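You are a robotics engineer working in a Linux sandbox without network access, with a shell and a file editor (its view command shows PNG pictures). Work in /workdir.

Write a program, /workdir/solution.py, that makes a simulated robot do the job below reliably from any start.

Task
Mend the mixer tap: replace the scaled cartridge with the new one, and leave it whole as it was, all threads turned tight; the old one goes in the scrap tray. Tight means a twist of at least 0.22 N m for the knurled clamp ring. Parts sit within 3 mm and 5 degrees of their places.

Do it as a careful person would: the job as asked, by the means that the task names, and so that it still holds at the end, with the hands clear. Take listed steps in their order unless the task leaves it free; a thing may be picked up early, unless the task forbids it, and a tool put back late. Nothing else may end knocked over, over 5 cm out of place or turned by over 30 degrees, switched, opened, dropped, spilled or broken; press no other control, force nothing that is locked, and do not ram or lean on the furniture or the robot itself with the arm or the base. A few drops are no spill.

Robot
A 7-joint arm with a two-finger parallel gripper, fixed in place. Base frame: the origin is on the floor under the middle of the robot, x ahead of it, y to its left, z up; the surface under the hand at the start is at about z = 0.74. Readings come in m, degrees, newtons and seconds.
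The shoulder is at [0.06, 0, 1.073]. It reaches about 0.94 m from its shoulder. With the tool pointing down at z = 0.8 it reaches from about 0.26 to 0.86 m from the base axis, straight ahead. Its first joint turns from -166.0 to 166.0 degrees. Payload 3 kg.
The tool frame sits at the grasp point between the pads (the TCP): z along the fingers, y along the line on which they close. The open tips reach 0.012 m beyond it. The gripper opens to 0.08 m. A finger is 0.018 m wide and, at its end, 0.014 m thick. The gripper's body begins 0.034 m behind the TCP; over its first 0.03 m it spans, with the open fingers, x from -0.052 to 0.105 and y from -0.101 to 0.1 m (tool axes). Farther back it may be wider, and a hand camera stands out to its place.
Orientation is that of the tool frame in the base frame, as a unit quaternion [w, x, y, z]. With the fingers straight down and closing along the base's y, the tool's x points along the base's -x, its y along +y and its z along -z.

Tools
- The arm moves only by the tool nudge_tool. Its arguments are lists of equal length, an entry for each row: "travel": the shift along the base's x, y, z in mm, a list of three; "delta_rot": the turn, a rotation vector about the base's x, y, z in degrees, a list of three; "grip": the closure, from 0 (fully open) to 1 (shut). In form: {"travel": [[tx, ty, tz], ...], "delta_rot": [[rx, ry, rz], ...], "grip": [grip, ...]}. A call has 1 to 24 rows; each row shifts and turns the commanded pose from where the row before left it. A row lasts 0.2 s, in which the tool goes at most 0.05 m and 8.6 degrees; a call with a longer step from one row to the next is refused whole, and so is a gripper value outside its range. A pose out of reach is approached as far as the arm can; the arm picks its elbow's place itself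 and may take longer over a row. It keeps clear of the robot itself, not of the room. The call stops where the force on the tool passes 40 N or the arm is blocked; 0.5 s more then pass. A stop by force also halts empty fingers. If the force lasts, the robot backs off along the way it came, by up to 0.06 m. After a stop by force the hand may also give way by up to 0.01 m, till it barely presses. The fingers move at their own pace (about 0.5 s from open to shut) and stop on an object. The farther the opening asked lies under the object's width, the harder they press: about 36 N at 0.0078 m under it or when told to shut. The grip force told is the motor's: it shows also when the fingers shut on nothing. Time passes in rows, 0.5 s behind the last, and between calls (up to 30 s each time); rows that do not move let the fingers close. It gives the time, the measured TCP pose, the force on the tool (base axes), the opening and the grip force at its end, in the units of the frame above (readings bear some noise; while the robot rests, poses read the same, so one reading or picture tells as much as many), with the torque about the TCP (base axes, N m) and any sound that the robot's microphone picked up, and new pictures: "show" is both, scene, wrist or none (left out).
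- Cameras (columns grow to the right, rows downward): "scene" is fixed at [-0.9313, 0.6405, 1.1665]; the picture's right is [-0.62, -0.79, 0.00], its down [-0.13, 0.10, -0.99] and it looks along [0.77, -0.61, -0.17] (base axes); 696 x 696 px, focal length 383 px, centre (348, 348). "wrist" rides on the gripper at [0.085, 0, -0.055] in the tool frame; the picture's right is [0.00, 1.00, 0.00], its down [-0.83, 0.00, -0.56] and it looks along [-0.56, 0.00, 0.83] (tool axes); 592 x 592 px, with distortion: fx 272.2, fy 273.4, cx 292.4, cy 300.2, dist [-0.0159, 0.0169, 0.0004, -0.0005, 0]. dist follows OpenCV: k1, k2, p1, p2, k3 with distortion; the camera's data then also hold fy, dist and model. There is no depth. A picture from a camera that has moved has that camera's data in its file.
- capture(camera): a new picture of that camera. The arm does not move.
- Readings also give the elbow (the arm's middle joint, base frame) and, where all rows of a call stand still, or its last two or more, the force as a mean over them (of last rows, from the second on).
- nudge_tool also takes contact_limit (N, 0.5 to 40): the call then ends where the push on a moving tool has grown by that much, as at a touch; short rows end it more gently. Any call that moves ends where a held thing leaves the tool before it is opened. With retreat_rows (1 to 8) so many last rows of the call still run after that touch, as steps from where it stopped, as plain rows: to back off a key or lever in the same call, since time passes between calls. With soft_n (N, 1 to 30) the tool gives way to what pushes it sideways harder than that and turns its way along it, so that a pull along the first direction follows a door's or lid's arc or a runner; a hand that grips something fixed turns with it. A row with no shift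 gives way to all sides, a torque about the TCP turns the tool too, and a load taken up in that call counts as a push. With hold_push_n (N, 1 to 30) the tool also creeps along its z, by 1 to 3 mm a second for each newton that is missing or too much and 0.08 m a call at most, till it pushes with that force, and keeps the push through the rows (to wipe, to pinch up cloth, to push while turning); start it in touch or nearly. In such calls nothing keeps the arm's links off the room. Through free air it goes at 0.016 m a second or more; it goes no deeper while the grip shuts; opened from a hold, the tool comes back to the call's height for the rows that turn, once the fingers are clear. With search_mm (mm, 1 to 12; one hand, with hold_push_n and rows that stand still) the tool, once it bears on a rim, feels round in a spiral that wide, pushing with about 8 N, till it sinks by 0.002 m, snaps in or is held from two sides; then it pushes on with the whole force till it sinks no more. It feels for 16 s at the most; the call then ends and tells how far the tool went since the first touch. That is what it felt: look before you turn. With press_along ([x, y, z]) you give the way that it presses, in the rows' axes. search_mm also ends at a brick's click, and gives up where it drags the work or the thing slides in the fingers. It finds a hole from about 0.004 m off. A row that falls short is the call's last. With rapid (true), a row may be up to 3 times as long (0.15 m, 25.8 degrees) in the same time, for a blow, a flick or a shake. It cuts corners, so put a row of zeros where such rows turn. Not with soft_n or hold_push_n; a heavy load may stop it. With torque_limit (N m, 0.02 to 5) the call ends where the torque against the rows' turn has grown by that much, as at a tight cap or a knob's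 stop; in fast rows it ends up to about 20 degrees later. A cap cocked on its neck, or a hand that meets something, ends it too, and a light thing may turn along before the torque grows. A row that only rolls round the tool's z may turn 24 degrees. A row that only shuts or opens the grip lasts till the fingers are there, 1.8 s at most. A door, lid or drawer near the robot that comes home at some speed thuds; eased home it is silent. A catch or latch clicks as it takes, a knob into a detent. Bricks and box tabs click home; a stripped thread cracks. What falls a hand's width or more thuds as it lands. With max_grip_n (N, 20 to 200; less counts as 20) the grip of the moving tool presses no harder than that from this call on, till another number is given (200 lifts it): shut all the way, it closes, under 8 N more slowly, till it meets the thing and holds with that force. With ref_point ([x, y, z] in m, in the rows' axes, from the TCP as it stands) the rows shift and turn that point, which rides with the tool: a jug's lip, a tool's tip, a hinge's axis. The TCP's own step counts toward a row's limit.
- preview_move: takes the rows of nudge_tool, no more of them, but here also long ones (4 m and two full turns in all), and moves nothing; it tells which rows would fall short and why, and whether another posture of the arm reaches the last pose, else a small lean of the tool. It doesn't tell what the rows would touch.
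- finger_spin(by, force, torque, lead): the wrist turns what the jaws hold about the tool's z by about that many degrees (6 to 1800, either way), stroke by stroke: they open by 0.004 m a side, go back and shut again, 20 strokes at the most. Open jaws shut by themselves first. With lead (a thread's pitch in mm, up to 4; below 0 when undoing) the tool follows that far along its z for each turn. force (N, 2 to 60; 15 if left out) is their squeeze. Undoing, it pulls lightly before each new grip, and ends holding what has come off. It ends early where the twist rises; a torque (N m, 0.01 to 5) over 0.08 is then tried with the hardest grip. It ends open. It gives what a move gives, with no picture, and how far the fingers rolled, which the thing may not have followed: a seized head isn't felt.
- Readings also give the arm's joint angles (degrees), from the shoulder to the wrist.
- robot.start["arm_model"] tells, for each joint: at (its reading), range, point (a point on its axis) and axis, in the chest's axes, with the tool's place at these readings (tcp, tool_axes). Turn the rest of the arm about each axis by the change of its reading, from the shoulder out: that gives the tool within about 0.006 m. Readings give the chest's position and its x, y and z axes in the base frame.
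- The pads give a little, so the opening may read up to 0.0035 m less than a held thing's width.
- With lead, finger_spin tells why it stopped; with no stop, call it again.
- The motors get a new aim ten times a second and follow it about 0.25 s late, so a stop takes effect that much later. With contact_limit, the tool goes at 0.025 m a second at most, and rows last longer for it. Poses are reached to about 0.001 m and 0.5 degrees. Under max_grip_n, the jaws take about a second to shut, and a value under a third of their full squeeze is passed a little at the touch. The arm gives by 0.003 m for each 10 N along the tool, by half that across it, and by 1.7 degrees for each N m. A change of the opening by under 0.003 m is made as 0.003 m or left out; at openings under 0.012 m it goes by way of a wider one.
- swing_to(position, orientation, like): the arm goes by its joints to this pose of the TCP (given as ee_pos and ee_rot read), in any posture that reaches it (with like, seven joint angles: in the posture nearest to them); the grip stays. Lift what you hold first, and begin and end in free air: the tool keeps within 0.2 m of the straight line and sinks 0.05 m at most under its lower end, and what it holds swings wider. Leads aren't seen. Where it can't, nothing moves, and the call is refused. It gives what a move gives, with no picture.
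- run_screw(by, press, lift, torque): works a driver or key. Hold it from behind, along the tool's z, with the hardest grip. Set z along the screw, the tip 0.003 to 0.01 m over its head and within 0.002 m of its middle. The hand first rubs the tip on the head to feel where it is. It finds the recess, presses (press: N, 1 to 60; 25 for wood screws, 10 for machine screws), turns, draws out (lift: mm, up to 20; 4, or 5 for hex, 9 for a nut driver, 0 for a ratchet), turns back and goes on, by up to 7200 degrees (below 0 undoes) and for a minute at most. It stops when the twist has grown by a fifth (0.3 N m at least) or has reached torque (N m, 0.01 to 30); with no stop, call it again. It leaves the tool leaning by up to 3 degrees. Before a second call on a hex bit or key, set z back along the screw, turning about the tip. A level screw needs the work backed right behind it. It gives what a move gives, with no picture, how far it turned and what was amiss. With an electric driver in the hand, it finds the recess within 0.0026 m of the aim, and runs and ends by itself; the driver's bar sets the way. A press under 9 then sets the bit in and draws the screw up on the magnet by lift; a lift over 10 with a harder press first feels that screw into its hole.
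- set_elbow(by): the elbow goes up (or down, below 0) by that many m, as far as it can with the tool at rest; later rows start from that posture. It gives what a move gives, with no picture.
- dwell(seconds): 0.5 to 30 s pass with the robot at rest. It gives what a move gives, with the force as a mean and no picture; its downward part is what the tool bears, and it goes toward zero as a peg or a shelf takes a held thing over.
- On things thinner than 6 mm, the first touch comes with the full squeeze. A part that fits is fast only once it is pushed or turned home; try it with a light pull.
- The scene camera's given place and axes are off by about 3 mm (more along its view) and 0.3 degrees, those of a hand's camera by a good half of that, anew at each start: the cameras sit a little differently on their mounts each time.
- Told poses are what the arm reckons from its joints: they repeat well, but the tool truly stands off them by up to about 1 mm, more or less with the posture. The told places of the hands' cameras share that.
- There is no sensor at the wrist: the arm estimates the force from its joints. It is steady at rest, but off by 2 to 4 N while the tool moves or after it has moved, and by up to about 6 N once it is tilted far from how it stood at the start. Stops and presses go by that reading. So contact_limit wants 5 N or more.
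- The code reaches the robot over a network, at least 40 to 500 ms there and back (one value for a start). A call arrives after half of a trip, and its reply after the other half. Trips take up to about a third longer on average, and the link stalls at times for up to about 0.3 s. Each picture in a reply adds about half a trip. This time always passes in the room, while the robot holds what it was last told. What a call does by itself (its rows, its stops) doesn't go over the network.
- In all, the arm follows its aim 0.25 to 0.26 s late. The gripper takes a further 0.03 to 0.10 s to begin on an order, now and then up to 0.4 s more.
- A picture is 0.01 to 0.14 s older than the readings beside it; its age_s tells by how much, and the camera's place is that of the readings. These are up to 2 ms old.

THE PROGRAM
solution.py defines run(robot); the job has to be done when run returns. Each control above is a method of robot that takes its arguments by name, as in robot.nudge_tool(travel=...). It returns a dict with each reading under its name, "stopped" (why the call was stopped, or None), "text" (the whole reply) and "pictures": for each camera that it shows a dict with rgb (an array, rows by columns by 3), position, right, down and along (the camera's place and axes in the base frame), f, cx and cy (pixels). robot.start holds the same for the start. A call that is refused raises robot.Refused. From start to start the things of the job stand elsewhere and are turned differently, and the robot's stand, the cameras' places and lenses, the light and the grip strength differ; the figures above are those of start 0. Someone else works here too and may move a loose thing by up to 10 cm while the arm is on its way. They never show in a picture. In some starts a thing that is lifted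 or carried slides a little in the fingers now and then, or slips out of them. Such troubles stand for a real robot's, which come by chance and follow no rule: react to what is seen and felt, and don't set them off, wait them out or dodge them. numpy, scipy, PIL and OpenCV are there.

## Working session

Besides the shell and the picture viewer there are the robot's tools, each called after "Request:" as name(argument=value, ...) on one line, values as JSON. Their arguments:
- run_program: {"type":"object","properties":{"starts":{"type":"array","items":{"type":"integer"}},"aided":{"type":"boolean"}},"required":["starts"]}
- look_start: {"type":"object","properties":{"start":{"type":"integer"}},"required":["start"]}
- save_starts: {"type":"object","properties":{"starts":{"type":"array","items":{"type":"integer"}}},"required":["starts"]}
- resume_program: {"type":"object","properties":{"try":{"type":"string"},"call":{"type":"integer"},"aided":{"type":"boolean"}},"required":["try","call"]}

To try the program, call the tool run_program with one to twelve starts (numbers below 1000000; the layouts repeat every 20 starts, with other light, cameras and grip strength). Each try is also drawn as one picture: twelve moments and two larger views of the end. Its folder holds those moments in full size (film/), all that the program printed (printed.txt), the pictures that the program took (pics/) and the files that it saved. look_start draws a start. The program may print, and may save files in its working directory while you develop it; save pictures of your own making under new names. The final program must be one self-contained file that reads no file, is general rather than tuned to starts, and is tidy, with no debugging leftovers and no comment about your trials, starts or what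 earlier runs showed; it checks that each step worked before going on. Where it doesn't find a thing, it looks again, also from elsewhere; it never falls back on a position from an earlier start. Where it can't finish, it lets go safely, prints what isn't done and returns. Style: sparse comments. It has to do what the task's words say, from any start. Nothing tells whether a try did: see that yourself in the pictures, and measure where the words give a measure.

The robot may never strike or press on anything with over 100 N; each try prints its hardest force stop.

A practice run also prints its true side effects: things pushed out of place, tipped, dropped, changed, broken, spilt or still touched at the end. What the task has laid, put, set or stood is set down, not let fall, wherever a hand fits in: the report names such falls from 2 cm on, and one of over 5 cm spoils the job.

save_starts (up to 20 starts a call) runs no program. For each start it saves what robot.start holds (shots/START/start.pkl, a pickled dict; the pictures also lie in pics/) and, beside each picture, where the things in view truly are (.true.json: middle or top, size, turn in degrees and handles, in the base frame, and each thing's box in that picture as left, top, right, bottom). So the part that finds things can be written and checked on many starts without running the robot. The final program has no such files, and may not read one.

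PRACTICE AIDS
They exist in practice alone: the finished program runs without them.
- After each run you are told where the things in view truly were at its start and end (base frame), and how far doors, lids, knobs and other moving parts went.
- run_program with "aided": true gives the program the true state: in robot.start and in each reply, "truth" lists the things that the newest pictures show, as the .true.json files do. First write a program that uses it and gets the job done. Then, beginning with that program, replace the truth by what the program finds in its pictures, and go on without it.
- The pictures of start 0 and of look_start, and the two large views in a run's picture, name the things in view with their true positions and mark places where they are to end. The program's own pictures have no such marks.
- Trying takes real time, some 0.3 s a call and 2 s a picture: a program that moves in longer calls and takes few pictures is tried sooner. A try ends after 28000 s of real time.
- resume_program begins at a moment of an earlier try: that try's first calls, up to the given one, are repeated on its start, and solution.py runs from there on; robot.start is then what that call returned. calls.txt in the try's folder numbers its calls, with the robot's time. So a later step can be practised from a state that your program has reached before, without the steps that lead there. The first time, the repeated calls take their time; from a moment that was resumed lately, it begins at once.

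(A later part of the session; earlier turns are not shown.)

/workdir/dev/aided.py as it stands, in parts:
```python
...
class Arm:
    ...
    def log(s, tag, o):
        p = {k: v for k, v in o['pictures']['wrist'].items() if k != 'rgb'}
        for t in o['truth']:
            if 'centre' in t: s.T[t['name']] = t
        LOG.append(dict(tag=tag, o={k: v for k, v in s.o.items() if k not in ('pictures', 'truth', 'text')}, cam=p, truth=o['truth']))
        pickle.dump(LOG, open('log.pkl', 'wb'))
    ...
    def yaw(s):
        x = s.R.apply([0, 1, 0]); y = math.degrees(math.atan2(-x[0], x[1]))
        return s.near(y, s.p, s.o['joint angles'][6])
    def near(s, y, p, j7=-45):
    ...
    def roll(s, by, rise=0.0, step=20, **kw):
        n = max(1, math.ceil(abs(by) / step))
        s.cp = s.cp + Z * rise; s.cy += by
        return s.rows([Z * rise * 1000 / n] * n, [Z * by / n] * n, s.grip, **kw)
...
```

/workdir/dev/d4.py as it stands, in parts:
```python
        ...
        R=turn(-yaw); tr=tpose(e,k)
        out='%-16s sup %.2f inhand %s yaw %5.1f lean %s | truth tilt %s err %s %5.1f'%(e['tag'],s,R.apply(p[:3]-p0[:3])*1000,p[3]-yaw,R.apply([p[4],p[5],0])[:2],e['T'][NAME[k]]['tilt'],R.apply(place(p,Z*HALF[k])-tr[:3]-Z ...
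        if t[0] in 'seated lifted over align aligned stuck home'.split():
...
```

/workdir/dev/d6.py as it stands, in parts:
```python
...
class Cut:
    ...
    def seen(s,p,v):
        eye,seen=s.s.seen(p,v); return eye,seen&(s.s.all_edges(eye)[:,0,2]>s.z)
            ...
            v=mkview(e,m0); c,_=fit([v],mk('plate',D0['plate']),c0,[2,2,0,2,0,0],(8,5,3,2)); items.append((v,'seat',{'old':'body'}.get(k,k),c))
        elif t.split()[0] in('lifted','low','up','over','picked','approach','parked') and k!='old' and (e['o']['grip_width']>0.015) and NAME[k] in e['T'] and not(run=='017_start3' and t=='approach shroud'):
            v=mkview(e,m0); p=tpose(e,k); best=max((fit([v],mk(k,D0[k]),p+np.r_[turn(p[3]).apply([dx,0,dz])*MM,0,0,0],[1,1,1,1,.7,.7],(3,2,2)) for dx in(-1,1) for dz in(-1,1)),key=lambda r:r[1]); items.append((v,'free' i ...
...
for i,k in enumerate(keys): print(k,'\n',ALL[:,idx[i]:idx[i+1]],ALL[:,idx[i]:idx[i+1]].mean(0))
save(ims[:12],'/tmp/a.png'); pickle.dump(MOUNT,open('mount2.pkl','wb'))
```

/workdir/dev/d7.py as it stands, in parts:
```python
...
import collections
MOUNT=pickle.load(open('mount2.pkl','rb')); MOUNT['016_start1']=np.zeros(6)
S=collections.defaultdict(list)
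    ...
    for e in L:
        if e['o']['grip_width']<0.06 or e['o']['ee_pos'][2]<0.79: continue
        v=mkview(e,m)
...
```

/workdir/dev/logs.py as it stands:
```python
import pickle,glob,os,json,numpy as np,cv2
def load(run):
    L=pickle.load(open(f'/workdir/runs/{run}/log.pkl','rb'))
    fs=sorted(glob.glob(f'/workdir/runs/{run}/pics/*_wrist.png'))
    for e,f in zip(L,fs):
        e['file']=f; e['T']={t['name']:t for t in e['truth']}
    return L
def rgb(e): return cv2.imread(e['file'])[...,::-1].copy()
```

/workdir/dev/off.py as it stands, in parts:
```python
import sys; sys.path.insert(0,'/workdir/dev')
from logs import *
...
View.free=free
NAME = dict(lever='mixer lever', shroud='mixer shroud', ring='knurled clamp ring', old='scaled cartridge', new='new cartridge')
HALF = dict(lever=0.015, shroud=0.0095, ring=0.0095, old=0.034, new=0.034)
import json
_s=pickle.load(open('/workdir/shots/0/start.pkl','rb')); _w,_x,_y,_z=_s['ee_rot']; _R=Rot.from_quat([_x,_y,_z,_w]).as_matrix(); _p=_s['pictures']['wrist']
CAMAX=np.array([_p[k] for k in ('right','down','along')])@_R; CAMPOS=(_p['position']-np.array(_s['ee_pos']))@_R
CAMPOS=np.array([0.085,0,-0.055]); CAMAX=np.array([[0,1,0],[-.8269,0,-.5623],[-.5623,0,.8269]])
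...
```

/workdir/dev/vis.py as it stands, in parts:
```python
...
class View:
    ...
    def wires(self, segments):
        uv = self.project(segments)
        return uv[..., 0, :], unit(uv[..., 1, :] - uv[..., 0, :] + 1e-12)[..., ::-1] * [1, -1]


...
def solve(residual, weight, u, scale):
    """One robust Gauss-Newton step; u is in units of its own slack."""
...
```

```bash
cd /workdir/dev; cat > sol.py <<'E'
"""Replaces the cartridge of a mixer tap.

Things are found by fitting wire models of them to the edges in the wrist camera's pictures.
A pose is [x, y, z, yaw, lean about x, lean about y] in metres and degrees. A part's origin is
the middle of its foot, and its x points away from its handle, rib or spout. The hand's origin
is the TCP, its z points up the fingers and its x away from the camera.
"""
import itertools
import math
from collections import namedtuple

import cv2
import numpy as np
from scipy.spatial.transform import Rotation as Rot

MM = 1e-3
X, Y, Z = np.eye(3)
TABLE = 0.74
CARRY = TABLE + 0.187
SHOULDER = np.array([0.06, 0.0])
OPENING = 0.08
FLIP = Rot.from_euler('y', 180, degrees=True)
ROLL_RANGE = (-185, 100)
THREAD_LEAD = 1.5 * MM / 360
THREAD_DEPTH = 4.5 * MM


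class Failure(Exception):
    """The job cannot go on."""


class Lost(Exception):
    """The part is not in the fingers."""


# ---------------------------------------------------------------- poses

def wrap(angle):
    return (angle + 180) % 360 - 180


def unit(v):
    return v / np.linalg.norm(v, axis=-1, keepdims=True)


def turn(yaw):
    return Rot.from_euler('z', yaw, degrees=True)


def bearing(position):
    return math.degrees(math.atan2(position[1] - SHOULDER[1], position[0] - SHOULDER[0]))


def offset(x=0.0, y=0.0, z=0.0, yaw=0.0, roll=0.0, pitch=0.0):
    return np.array([x, y, z, yaw, roll, pitch])


def upright(position, z, yaw):
    return offset(position[0], position[1], z, yaw)


def attitude(pose):
    return Rot.from_rotvec([pose[4], pose[5], 0], degrees=True) * turn(pose[3])


def pose_of(position, rotation, near_yaw):
    up = rotation.apply(Z)
    lean = np.cross(Z, up)
    size = np.linalg.norm(lean)
    lean *= math.degrees(math.atan2(size, up[2])) / max(size, 1e-12)
    yaw = (Rot.from_rotvec(lean, degrees=True).inv() * rotation).as_rotvec(degrees=True)[2]
    return np.r_[position, near_yaw + wrap(yaw - near_yaw), lean[:2]]


def place(pose, points):
    return points @ attitude(pose).as_matrix().T + pose[:3]


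def local(pose, points):
    return (points - pose[:3]) @ attitude(pose).as_matrix()


def compose(a, b):
    return pose_of(place(a, b[:3]), attitude(a) * attitude(b), a[3] + b[3])


def inverse(pose):
    return pose_of(local(pose, np.zeros(3)), attitude(pose).inv(), -pose[3])


def apart(a, b):
    return math.hypot(a[0] - b[0], a[1] - b[1])


def lean_of(pose):
    return math.hypot(pose[4], pose[5])


# ---------------------------------------------------------------- wire models, in mm

def circle(r, z, n=48, y=0.0):
    a = np.linspace(0, 2 * np.pi, n, endpoint=False)[:, None] + [0, 0.001]
    return np.stack([r * np.cos(a), y + r * np.sin(a), z + 0 * a], -1)


def line(a, b, n=12):
    t = np.linspace(0.08, 0.92, n)[:, None, None] + [[0], [0.001]]
    return np.array(a) * (1 - t) + np.array(b) * t


def mirrored(a, b, n=12):
    flip = np.array([1, -1, 1])
    return np.vstack([line(a, b, n), line(a * flip, b * flip, n)])


def rectangle(x0, x1, half, z, n=12):
    corners = [(x0, -half, z), (x1, -half, z), (x1, half, z), (x0, half, z)]
    return np.vstack([line(corners[i - 1], corners[i], n) for i in range(4)])


class Shape:
    """Short pieces of a thing's edges, and the drums (r, z0, z1) and blocks (x0, x1, half y, z0, z1)
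    that can hide them. Outlined drums also show their sides; nothing under the floor is seen."""

    def __init__(self, wires, drums=(), blocks=(), outlined=(), floor=-1.0):
        self.wires, self.outlined, self.floor = np.vstack(wires), outlined, floor
        self.drums, self.blocks = [*drums, *outlined], blocks

    def above(self, floor):
        return Shape([self.wires], self.drums, self.blocks, self.outlined, floor)

    def points(self, pose):
        return place(pose, self.wires[:, 0] * MM)

    def hides(self, points, eye):
        rays = points[:, None] + unit(eye - points)[:, None] * np.geomspace(0.8, 170, 50)[:, None]
        x, y, z = np.moveaxis(rays, -1, 0)
        radius, solid = np.hypot(x, y), np.zeros(x.shape, bool)
        for r, z0, z1 in self.drums:
            solid |= (radius < r - 0.3) & (z > z0) & (z < z1 - 0.3)
        for x0, x1, half, z0, z1 in self.blocks:
            solid |= (x > x0 + 0.3) & (x < x1) & (abs(y) < half - 0.3) & (z > z0) & (z < z1 - 0.3)
        return solid.any(1)

    def edges(self, pose, view):
        eye = local(pose, view.eye) / MM
        far, towards = math.hypot(eye[0], eye[1]), math.atan2(eye[1], eye[0])
        pieces = [self.wires]
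        for (r, z0, z1), side in itertools.product(self.outlined, (-1, 1)):
            if far > 1.5 * r:
                a = towards + side * math.acos(r / far)
                x, y = r * math.cos(a), r * math.sin(a)
                pieces.append(line((x, y, z0), (x, y, z1), 8))
        pieces = np.vstack(pieces)
        p = pieces[:, 0]
        return pieces[(p[:, 2] > self.floor) & ~self.hides(p, eye) & view.shows(place(pose, p * MM))] * MM


PLATE_TOP = rectangle(-58.7, 55, 74.8, 14.9, 24)
PLATE_FRONT = line((-58.9, -74, 0), (-58.9, 74, 0), 24)
TAP_BLOCKS = [(-58, 55, 74.7, 0, 14), (-110, 0, 16, 35, 75)]
TAP_DRUMS = [(29, 15, 20), (25, 15, 107)]
HUB = np.vstack([circle(20, 22.85), circle(2.65, 24.45, 12, 4), circle(2.65, 24.45, 12, -4)])
HANDLE = np.vstack([mirrored((-25, 10.4, 18), (-92, 8, 28.5)), line((-92, -8, 28.5), (-92, 8, 28.5), 5)])
TRAY_RIM = rectangle(-69, 69, 79, 30, 20)

STAND = Shape([PLATE_TOP, PLATE_FRONT], [*TAP_DRUMS, (24, 107, 128)], TAP_BLOCKS)
WHOLE_TAP = Shape([PLATE_TOP, PLATE_FRONT, HUB + 128 * Z, HANDLE + 128 * Z], [*TAP_DRUMS, (20, 107, 150)],
                  [*TAP_BLOCKS, (-55, 0, 9, 140, 145.5), (-91, -55, 7, 148, 150.5)])
TAP_HULL = Shape([PLATE_TOP, circle(25, 108), circle(25, 139), rectangle(-110, 0, 14, 75)])
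LEAFLET_SPACE = Shape([line((80 + z / 2, -270, z), (80 + z / 2, 220, z), 30) for z in range(30, 280, 30)])
TRAY = Shape([TRAY_RIM])
CARTRIDGE = Shape([circle(17.3, 29.5), circle(11.7, 50, 36), circle(11.7, 29.5, 24), circle(17.2, 2.1, 36),
                   rectangle(-4.3, 4.3, 4.3, 67.6, 4), rectangle(-19.4, -12.6, 1.55, 29.7, 5),
                   mirrored((-4.5, 4.5, 50), (-4.5, 4.5, 66), 6), mirrored((4.5, 4.5, 50), (4.5, 4.5, 66), 6),
                   mirrored((-19, 3.6, 3), (-19, 3.6, 29.5), 8)],
                  blocks=[(-4.5, 4.5, 4.5, 50, 67), (-19, 0, 3.6, 2, 29.5)],
                  outlined=[(17.2, 2, 29.5), (11.7, 29.5, 50)])

# seat, poised: the foot's height over the bench when home and just before it meets the tap;
# sunk: how much of it is hidden when home (mm); grip: the TCP over its foot; push: N to put it home.
Part = namedtuple('Part', 'name shape seat poised sunk grip width keyed push')
LEVER = Part('lever', Shape([HUB, HANDLE, circle(21.6, 0.3, 32)], [(21.6, 0, 6), (20, 0, 22.8)],
                            [(-55, 0, 9, 12, 17.5), (-91, -55, 7, 20, 22.5)]),
             0.128, 0.143, -1, 0.015, 0.043, True, 28)
SHROUD = Part('shroud', Shape([circle(22.5, 16.05), circle(9.7, 19.05, 36), circle(23.9, -0.15)],
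                              [(23.6, 0, 5), (22.5, 0, 15.5)]),
              0.108, 0.124, 5, 0.0145, 0.0465, False, 26)
RING = Part('clamp ring', Shape([circle(20.2, 18.45), circle(12.7, 18.85, 36), circle(20.7, 7.15), circle(19.3, 0.3)],
                                [(19.3, 0, 8), (20.2, 8, 18.4)]),
            0.101, 0.125, 12, 0.021, 0.041, False, 0)
NEW = Part('new cartridge', CARTRIDGE, 0.071, 0.112, 40, 0.051, 0.024, True, 12)
OLD = NEW._replace(name='old cartridge')


# ---------------------------------------------------------------- pictures

def sample(image, uv):
    flat = uv.reshape(-1, 2).astype(np.float32)
    grid = np.resize(flat, (len(flat) // 1024 + 1, 1024, 2))
    out = cv2.remap(image, grid, None, cv2.INTER_LINEAR)
    return out.reshape(-1, *image.shape[2:])[:len(flat)].reshape(*uv.shape[:-1], *image.shape[2:])


def gradients(colour):
    weighted = colour * np.float32([1, 2.5, 2.5])
    return cv2.Scharr(weighted, -1, 1, 0) / 32, cv2.Scharr(weighted, -1, 0, 1) / 32


class View:
    """A wrist picture. Its colours are log brightness, redness and blueness; the mount corrects
    the camera's told place by a shift and a turn in its own axes."""

    def __init__(self, picture, hand, width, mount):
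        self.picture, self.hand = picture, hand
        self.focal = np.array([picture['f'], picture.get('fy', picture['f'])])
        self.centre = np.array([picture['cx'], picture['cy']])
        self.dist = np.array(picture.get('dist', np.zeros(5)), float)
        self.set_mount(mount)
        smooth = cv2.GaussianBlur(picture['rgb'].astype(np.float32), (0, 0), 0.7)
        r, g, b = np.log(smooth + 12).transpose(2, 0, 1)
        self.colour = np.dstack([(r + g + b) / 3, cv2.GaussianBlur(np.dstack([r - g, b - g]), (0, 0), 0.7)])
        self.gx, self.gy = gradients(self.colour)
        self.open = np.pad(np.ones((r.shape[0] - 6, r.shape[1] - 6), np.uint8), 3)
        self.cover([(-0.011, y, 0.034) for y in (-0.1, 0.1)] + [(-0.06, y, 0.05) for y in (-0.1, 0.1)])
        for side in (-1, 1):
            self.cover([(x, side * (width / 2 + y), z) for x in (-0.01, 0.01)
                        for y, z in ((0, -0.013), (0.016, -0.013), (0, 0.008), (0.028, 0.034), (0.055, 0.034))])

    def set_mount(self, mount):
        axes = np.array([self.picture[k] for k in ('right', 'down', 'along')], float)
        self.mount = mount
        self.eye = self.picture['position'] + mount[:3] @ axes
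        self.axes = Rot.from_rotvec(mount[3:], degrees=True).as_matrix() @ axes

    def cover(self, points, pose=None):
        uv = self.project(place(self.hand if pose is None else pose, np.array(points)))
        cv2.fillConvexPoly(self.open, cv2.convexHull(np.round(uv).astype(np.int32)), 0)

    def project(self, points):
        q = (points - self.eye) @ self.axes.T
        x, y = np.moveaxis(np.clip(q[..., :2] / np.maximum(q[..., 2:], 1e-4), -2, 2), -1, 0)
        k1, k2, p1, p2 = self.dist[:4]
        r2 = x * x + y * y
        k = 1 + r2 * (k1 + r2 * k2)
        bent = [x * k + 2 * p1 * x * y + p2 * (r2 + 2 * x * x), y * k + 2 * p2 * x * y + p1 * (r2 + 2 * y * y)]
        return np.stack(bent, -1) * self.focal + self.centre

    def shows(self, points):
        return sample(self.open, self.project(points)) > 0

    def colour_at(self, pose, wire):
        return sample(self.colour, self.project(place(pose, wire[:, 0] * MM)))

    def match(self, pieces, reach):
        """For each piece of edge: the nearest clear edge within reach (px), its normal and a weight."""
        uv, ahead = np.moveaxis(self.project(pieces), 1, 0)
        normal = unit(ahead - uv + 1e-12)[:, ::-1] * [1, -1]
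        steps = np.arange(-reach - 1, reach + 1.01, 0.5)
        across = uv[:, None] + steps[:, None] * normal[:, None]
        gx, gy = sample(self.gx, across), sample(self.gy, across)
        nx, ny = normal.T[:, :, None, None]
        edge = np.maximum(np.linalg.norm(gx * nx + gy * ny, axis=-1) - np.linalg.norm(gx * ny - gy * nx, axis=-1), 0)
        before, mid, after = edge[:, :-2], edge[:, 1:-1], edge[:, 2:]
        peak = (mid >= before) & (mid > after)
        best = np.arange(len(uv)), (peak * mid / (mid + 0.04) * np.exp(-0.5 * (steps[1:-1] / reach) ** 2)).argmax(1)
        a, b, c = before[best], mid[best], after[best]
        shift = steps[1:-1][best[1]] + peak[best] * 0.25 * (a - c) / np.minimum(a - 2 * b + c, -1e-6)
        return uv + shift[:, None] * normal, normal, peak[best] * b ** 2 / (b ** 2 + 0.025 ** 2)


class Plan:
    """A view redrawn as one level of the room seen from above."""

    def __init__(self, view, centre, half, z, step):
        grid = np.arange(-half, half, step)
        x, y = np.meshgrid(centre[0] + grid, centre[1] + grid)
        self.step, self.points = step, np.dstack([x, y, z + 0 * x])
        uv = view.project(self.points)
        self.colour = sample(view.colour, uv)
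        self.seen = cv2.erode(sample(view.open, uv), np.ones((3, 3), np.uint8)).astype(np.float32)
        gx, gy = gradients(self.colour)
        xx, yy, xy = (gx * gx).sum(2), (gy * gy).sum(2), (gx * gy).sum(2)
        weight = self.seen / (xx + yy + 0.025 ** 2)
        self.flow = [cv2.GaussianBlur(part * weight, (0, 0), 0.8) for part in (xx - yy, 2 * xy)]

    def mean(self, image, wire, yaw=0.0, weights=1.0):
        """For every place: the mean of the image under the wire laid there."""
        cells = np.round(turn(yaw).apply(wire[:, 0])[:, :2] * MM / self.step).astype(int)
        half = abs(cells).max()
        kernel = np.zeros((2 * half + 1, 2 * half + 1), np.float32)
        np.add.at(kernel, (cells[:, 1] + half, cells[:, 0] + half), weights / len(wire))
        return cv2.filter2D(image.astype(np.float32), -1, kernel, borderType=cv2.BORDER_CONSTANT)

    def echo(self, wire, yaw=0.0):
        """For every place: how well the edges there follow the wire."""
        dx, dy, _ = turn(yaw).apply(wire[:, 1] - wire[:, 0]).T
        twice = 2 * np.arctan2(dx, -dy)
        return self.mean(self.flow[0], wire, yaw, np.cos(twice)) + self.mean(self.flow[1], wire, yaw, np.sin(twice))

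    def peaks(self, score, count, yaws=(0.0,)):
        """The poses on the bench with the best local maxima of score(yaw)."""
        scores = np.array([score(yaw) for yaw in yaws])
        best, found = scores.max(0), []
        for _ in range(count):
            i, j = np.unravel_index(best.argmax(), best.shape)
            found.append(upright(self.points[i, j], TABLE, yaws[scores[:, i, j].argmax()]))
            cv2.circle(best, (int(j), int(i)), 10, -1.0, -1)
        return found


def fit(views, shape, pose, slack, reaches=(4, 3, 2, 2), mount_slack=None):
    """Draws a shape onto the pictures' edges, held near the pose by slack (mm, degrees).
    Gives the new pose and the share of the shape's edges that were met."""
    slack = np.array(slack, float) * [MM, MM, MM, 1, 1, 1]
    u = np.zeros(6 if mount_slack is None else 12)
    for reach in reaches:
        now = pose + u[:6] * slack
        pieces = [shape.edges(now, view) for view in views]
        if min(map(len, pieces)) < 25:
            return pose, 0.0
        found = [view.match(place(now, p), reach) for view, p in zip(views, pieces)]
        targets, normals, weights = map(np.concatenate, zip(*found))

        def misfit(u):
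            if mount_slack is not None:
                for view in views:
                    view.set_mount(u[6:] * mount_slack)
            uv = [view.project(place(pose + u[:6] * slack, p[:, 0])) for view, p in zip(views, pieces)]
            return ((np.concatenate(uv) - targets) * normals).sum(1)

        miss, prior = misfit(u), np.eye(len(u))
        slope = np.array([(misfit(u + 1e-3 * e) - miss) / 1e-3 for e in prior]).T
        step = np.zeros(len(u))
        for _ in range(8):
            w = weights / (1 + ((miss + slope @ step) / max(0.5, reach / 4)) ** 2)
            step = -np.linalg.solve(slope.T @ (slope * w[:, None]) + prior, slope.T @ (w * miss) + u)
        u = u + step
    return pose + u[:6] * slack, float(np.mean(weights * np.exp(-0.5 * misfit(u) ** 2)))


def best_fit(view, shape, seeds, slack, reaches=(4, 3, 2, 2)):
    return max((fit([view], shape, seed, slack, reaches) for seed in seeds), key=lambda result: result[1])


def around(pose, x=0.0, y=0.0, z=0.0, yaw=0.0, pitch=0.0):
    """The pose, and poses that far (mm, degrees) off it each way."""
    steps = np.diag([x * MM, y * MM, z * MM, yaw, 0, pitch])
    return [pose] + [compose(pose, sign * step) for step in steps if step.any() for sign in (-1, 1)]


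# ---------------------------------------------------------------- finding things

def spot_tap(view):
    plan = Plan(view, place(view.hand, 0.1 * X), 0.5, TABLE + 0.015, 3 * MM)
    inner, outer = rectangle(-48, 45, 65, 0), rectangle(-70, 66, 86, 0)
    blue = np.clip(plan.colour[..., 2], -0.05, 0.2) * plan.seen

    def score(yaw):
        return plan.echo(PLATE_TOP, yaw) + 3 * (plan.mean(blue, inner, yaw) - plan.mean(blue, outer, yaw))

    seeds = [compose(p, offset(x, yaw=yaw)) for p in plan.peaks(score, 6, np.arange(0, 180, 4.0))
             for x, yaw in ((0, 0), (-0.004, 180))]
    pose, support = best_fit(view, WHOLE_TAP, seeds, (4, 4, 0, 3, 0, 0))
    return pose if support > 0.55 else None


def spot_tray(view, centre, half):
    plan = Plan(view, centre, half, TABLE + 0.03, 3 * MM)
    red = (plan.colour[..., 1] > 0.5) * plan.seen
    inner, outer = rectangle(-55, 55, 65, 0), rectangle(-90, 90, 100, 0)

    def score(yaw):
        return plan.echo(TRAY_RIM, yaw) + plan.mean(red, inner, yaw) - plan.mean(red, outer, yaw)

    pose, support = fit([view], TRAY, plan.peaks(score, 1, np.arange(0, 180, 4.0))[0], (4, 4, 0, 3, 0, 0))
    return pose if support > 0.3 and np.mean(view.colour_at(pose, inner + 10 * Z)[:, 1] > 0.5) > 0.45 else None


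def looks_like(view, part, pose):
    if part is LEVER:
        red, blue = (np.median(view.colour_at(pose, circle(1, 24.5, 8, y)), 0) for y in (4, -4))
        return red[1] - blue[1] > 0.2 and blue[2] - red[2] > 0.1
    if part is NEW:
        return np.median(view.colour_at(pose, circle(9, 50))[:, 2]) > 0.15
    top, hole = (np.median(view.colour_at(pose, circle(r, 18.5)), 0) for r in (16, 6))
    if part is RING:
        return top[2] < -0.3
    return top[2] > -0.3 and top[0] - hole[0] > 0.15


def key_yaw(view, part, pose):
    """The yaw that the lever's dots or the cartridge's white mark give, or None."""
    if part is LEVER:
        _, red, blue = view.colour_at(pose, circle(4, 24.5, 72)).T
        side = np.sum((red - blue) * np.exp(1j * np.radians(np.arange(0, 360, 5))))
        return pose[3] + math.degrees(np.angle(side)) - 90
    track = circle(15, 29.6, 120)
    grey, red, blue = view.colour_at(pose, track).T
    white = grey / 2 + red - blue
    white -= (np.roll(white, 5) + np.roll(white, -5)) / 2
    white[CARTRIDGE.hides(track[:, 0] * [0.9, 0.9, 1], local(pose, view.eye) / MM)] = 0
    return pose[3] + 3 * white.argmax() - 180 if white.max() > 0.25 else None


def spot_part(view, part, centre, half):
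    """The pose of a part that stands on the bench or in a tray near the centre, or None."""
    if part is NEW:
        plan = Plan(view, centre, half, TABLE + 0.045, MM)
        blue = np.clip(plan.colour[..., 2], 0.1, 0.3) * 5 * plan.seen
        score = plan.mean(blue, circle(10, 0)) - plan.mean(blue, circle(32, 0))
    else:
        plan = Plan(view, centre, half, TABLE + (0.023 if part is LEVER else 0.018), MM)
        radii = (20,) if part is LEVER else (20.2, 12.7) if part is RING else (22.5, 9.7)
        score = plan.echo(np.vstack([circle(r, 0, 90) for r in radii]))
    slack, found = (3, 3, 3, 5 * part.keyed, 0, 0), []
    for pose in plan.peaks(lambda yaw: score, 5):
        if part is NEW:
            pose = best_fit(view, part.shape, around(pose, 4, 4), slack)[0]
        yaw = key_yaw(view, part, pose) if part.keyed else 0.0
        seeds = around(upright(pose, pose[2], yaw or 0.0), z=4, yaw=5 * part.keyed)
        pose, support = best_fit(view, part.shape, seeds, slack)
        if support > 0.4 and looks_like(view, part, pose):
            found.append((support, pose))
    return max(found, key=lambda entry: entry[0])[1] if found else None


def clutter(view, pose, wire):
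    """The share of the wire's points on the bench that show an edge or a colour other than the bench's."""
    points = place(pose, wire[:, 0] * MM)
    uv = view.project(points[view.shows(points)])
    if not len(uv):
        return 0.0
    edge = np.linalg.norm(np.hypot(sample(view.gx, uv), sample(view.gy, uv)), axis=-1)
    _, red, blue = sample(view.colour, uv).T
    return float(np.mean((edge > 0.07) | (red > 0.12) | (abs(blue) > 0.22)))
E
cat > t1.py <<'E'
import sys,time,pickle,json; sys.path.insert(0,'/workdir/dev')
from logs import *
from sol import *
np.set_printoptions(precision=2,suppress=True,linewidth=200)
MOUNT=pickle.load(open('/workdir/dev/mount2.pkl','rb')); MOUNT['016_start1']=np.r_[-.0012,.0014,0,-.07,-.2,.1]; MOUNT['015_start1']=MOUNT['016_start1']
NAME = {LEVER.name:'mixer lever', SHROUD.name:'mixer shroud', RING.name:'knurled clamp ring', OLD.name:'scaled cartridge', NEW.name:'new cartridge'}
HALF = {LEVER.name:0.015, SHROUD.name:0.0095, RING.name:0.0095, OLD.name:0.034, NEW.name:0.034}
def hand_of(o):
    w,x,y,z=o['ee_rot']; return pose_of(np.array(o['ee_pos']),Rot.from_quat([x,y,z,w])*FLIP,bearing(o['ee_pos'])-o['joint angles'][6])
def mk(e,m=np.zeros(6)): return View(dict(e['cam'],rgb=rgb(e)),hand_of(e['o']),e['o']['grip_width'],m)
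def tpose(T,part):
    t=T[NAME[part.name]]; y=t['yaw']+90; p=np.array(t['centre'])-Z*HALF[part.name]
    if part is LEVER: p=p+0.035*turn(y).apply(X)
    return np.r_[p,y,0,0]
def draw(v,items,pad=25,size=None):
    A=np.vstack([v.project(place(p,s.edges(p,v))[:,0]) for s,p in items]); c=(A.min(0)+A.max(0))/2; h=size or (A.max(0)-A.min(0)).max()/2+pad
    k=240/h; M=np.array([[k,0,240-k*c[0]],[0,k,240-k*c[1]]])
    im=cv2.warpAffine(v.picture['rgb'],M,(480,480),flags=cv2.INTER_CUBIC); im=(255*(im/255.)**0.7).astype('u1')
    for u in A: cv2.circle(im,tuple(np.round((M@np.r_[u,1])*16).astype(int).tolist()),14,(0,255,0),-1,cv2.LINE_AA,4)
    return im
def save(ims,f,cols=4):
    ims=ims+[ims[0]*0]*(-len(ims)%cols)
    cv2.imwrite(f,np.vstack([np.hstack(ims[i:i+cols]) for i in range(0,len(ims),cols)])[...,::-1])
if __name__=='__main__':
    import sol
    bf=sol.best_fit; last=[0]
    def bf2(*a,**k):
        r=bf(*a,**k); last[0]=r[1]; return r
    sol.best_fit=bf2
    for s in range(20):
        d=pickle.load(open(f'/workdir/shots/{s}/start.pkl','rb')); T={}
        for c in ['scene','wrist']:
            for t in json.load(open(f'/workdir/shots/{s}/pics/000_{c}.true.json'))['things']: T[t['name']]=t
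        v=View(d['pictures']['wrist'],hand_of(d),0.08,np.zeros(6)); c=tpose(T,SHROUD); c[2]=.74; t0=time.time(); p=spot_tap(v)
        print(s,'visible',len(WHOLE_TAP.edges(c,v)),'sup %.2f'%last[0],None if p is None else np.r_[(p-c)[:2]*1000,wrap(p[3]-c[3])],'%.1fs'%(time.time()-t0))
    for run in MOUNT:
        L=load(run); c=tpose(L[1]['T'],SHROUD); c[2]=.74
        for e in L[1:4]:
            v=mk(e); p=spot_tap(v); print(run,e['tag'],'visible',len(WHOLE_TAP.edges(c,v)),'sup %.2f'%last[0],None if p is None else np.r_[(p-c)[:2]*1000,wrap(p[3]-c[3])])
    v=mk(load('017_start3')[16]); v2=mk(load('017_start3')[5]); v3=mk(load('017_start3')[38])
    cv2.imwrite('/tmp/a.png',np.hstack([(x.picture['rgb']*(0.4+0.6*x.open[...,None])).astype('u1') for x in (v,v2,v3)])[...,::-1])
E
python3 t1.py
```

```text
0 visible 158 sup 0.62 [-8.43  3.62 -0.05] 1.5s
1 visible 0 sup 0.92 [ 240.62  -27.63 -114.2 ] 1.4s
2 visible 65 sup 0.59 [ 149.24 -221.22 -149.98] 1.4s
3 visible 133 sup 0.63 [-3.67  6.51  0.95] 1.3s
4 visible 60 sup 0.52 None 1.4s
5 visible 192 sup 0.76 [ 1.53 -0.85 -0.14] 1.4s
6 visible 185 sup 0.83 [ 106.35 -197.72   86.45] 1.4s
7 visible 174 sup 0.62 [-1.88 -2.15 -3.48] 1.4s
8 visible 171 sup 0.62 [-4.8   7.2   0.42] 1.4s
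9 visible 101 sup 0.78 [ -1.54  -1.22 179.78] 1.4s
10 visible 184 sup 0.67 [0.05 0.99 0.57] 1.4s
11 visible 119 sup 0.85 [ -7.37  -5.07 179.74] 1.4s
12 visible 188 sup 0.71 [-3.18 -0.26  0.9 ] 1.5s
13 visible 186 sup 0.61 [-8.58  5.65  0.5 ] 1.5s
14 visible 197 sup 0.69 [-0.14 -4.68 -0.21] 1.5s
15 visible 82 sup 0.84 [-4.91  3.91  0.25] 1.5s
16 visible 185 sup 0.75 [-0.62 -2.59 -0.13] 1.4s
17 visible 197 sup 0.73 [-0.16 -1.9  -0.34] 1.4s
18 visible 186 sup 0.69 [-1.51 -0.71  0.55] 1.4s
19 visible 197 sup 0.73 [-2.18 -0.19 -0.05] 1.4s
017_start3 overview visible 197 sup 0.81 [2.15 1.29 0.28]
017_start3 overview left visible 178 sup 0.71 [3.75 0.74 0.33]
017_start3 overview right visible 139 sup 0.80 [ 1.61  0.67 -0.06]
017_start5 overview visible 196 sup 0.77 [ 0.57 -0.92  0.23]
017_start5 overview left visible 178 sup 0.77 [ 0.53 -1.18 -0.03]
017_start5 overview right visible 138 sup 0.75 [0.04 0.1  0.46]
017_start9 overview visible 196 sup 0.73 [ 0.9  -0.07  0.03]
017_start9 overview left visible 177 sup 0.69 [270.75 519.9   83.64]
017_start9 overview right visible 136 sup 0.68 [ 0.74  1.31 -0.28]
017_start12 overview visible 196 sup 0.80 [-2.95 -1.14  0.04]
017_start12 overview left visible 178 sup 0.72 [-2.66  0.03  0.78]
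017_start12 overview right visible 141 sup 0.74 [-2.86 -1.67 -0.03]
016_start1 overview visible 196 sup 0.78 [-1.51 -2.3   0.02]
016_start1 overview left visible 178 sup 0.69 [-3.15 -3.1   0.18]
016_start1 overview right visible 140 sup 0.67 [-0.44 -1.94 -0.22]
015_start1 overview visible 196 sup 0.79 [-1.74 -2.42 -0.1 ]
015_start1 overview left visible 178 sup 0.70 [-3.03 -3.08  0.15]
015_start1 overview right visible 140 sup 0.67 [-0.42 -2.03 -0.14]
```

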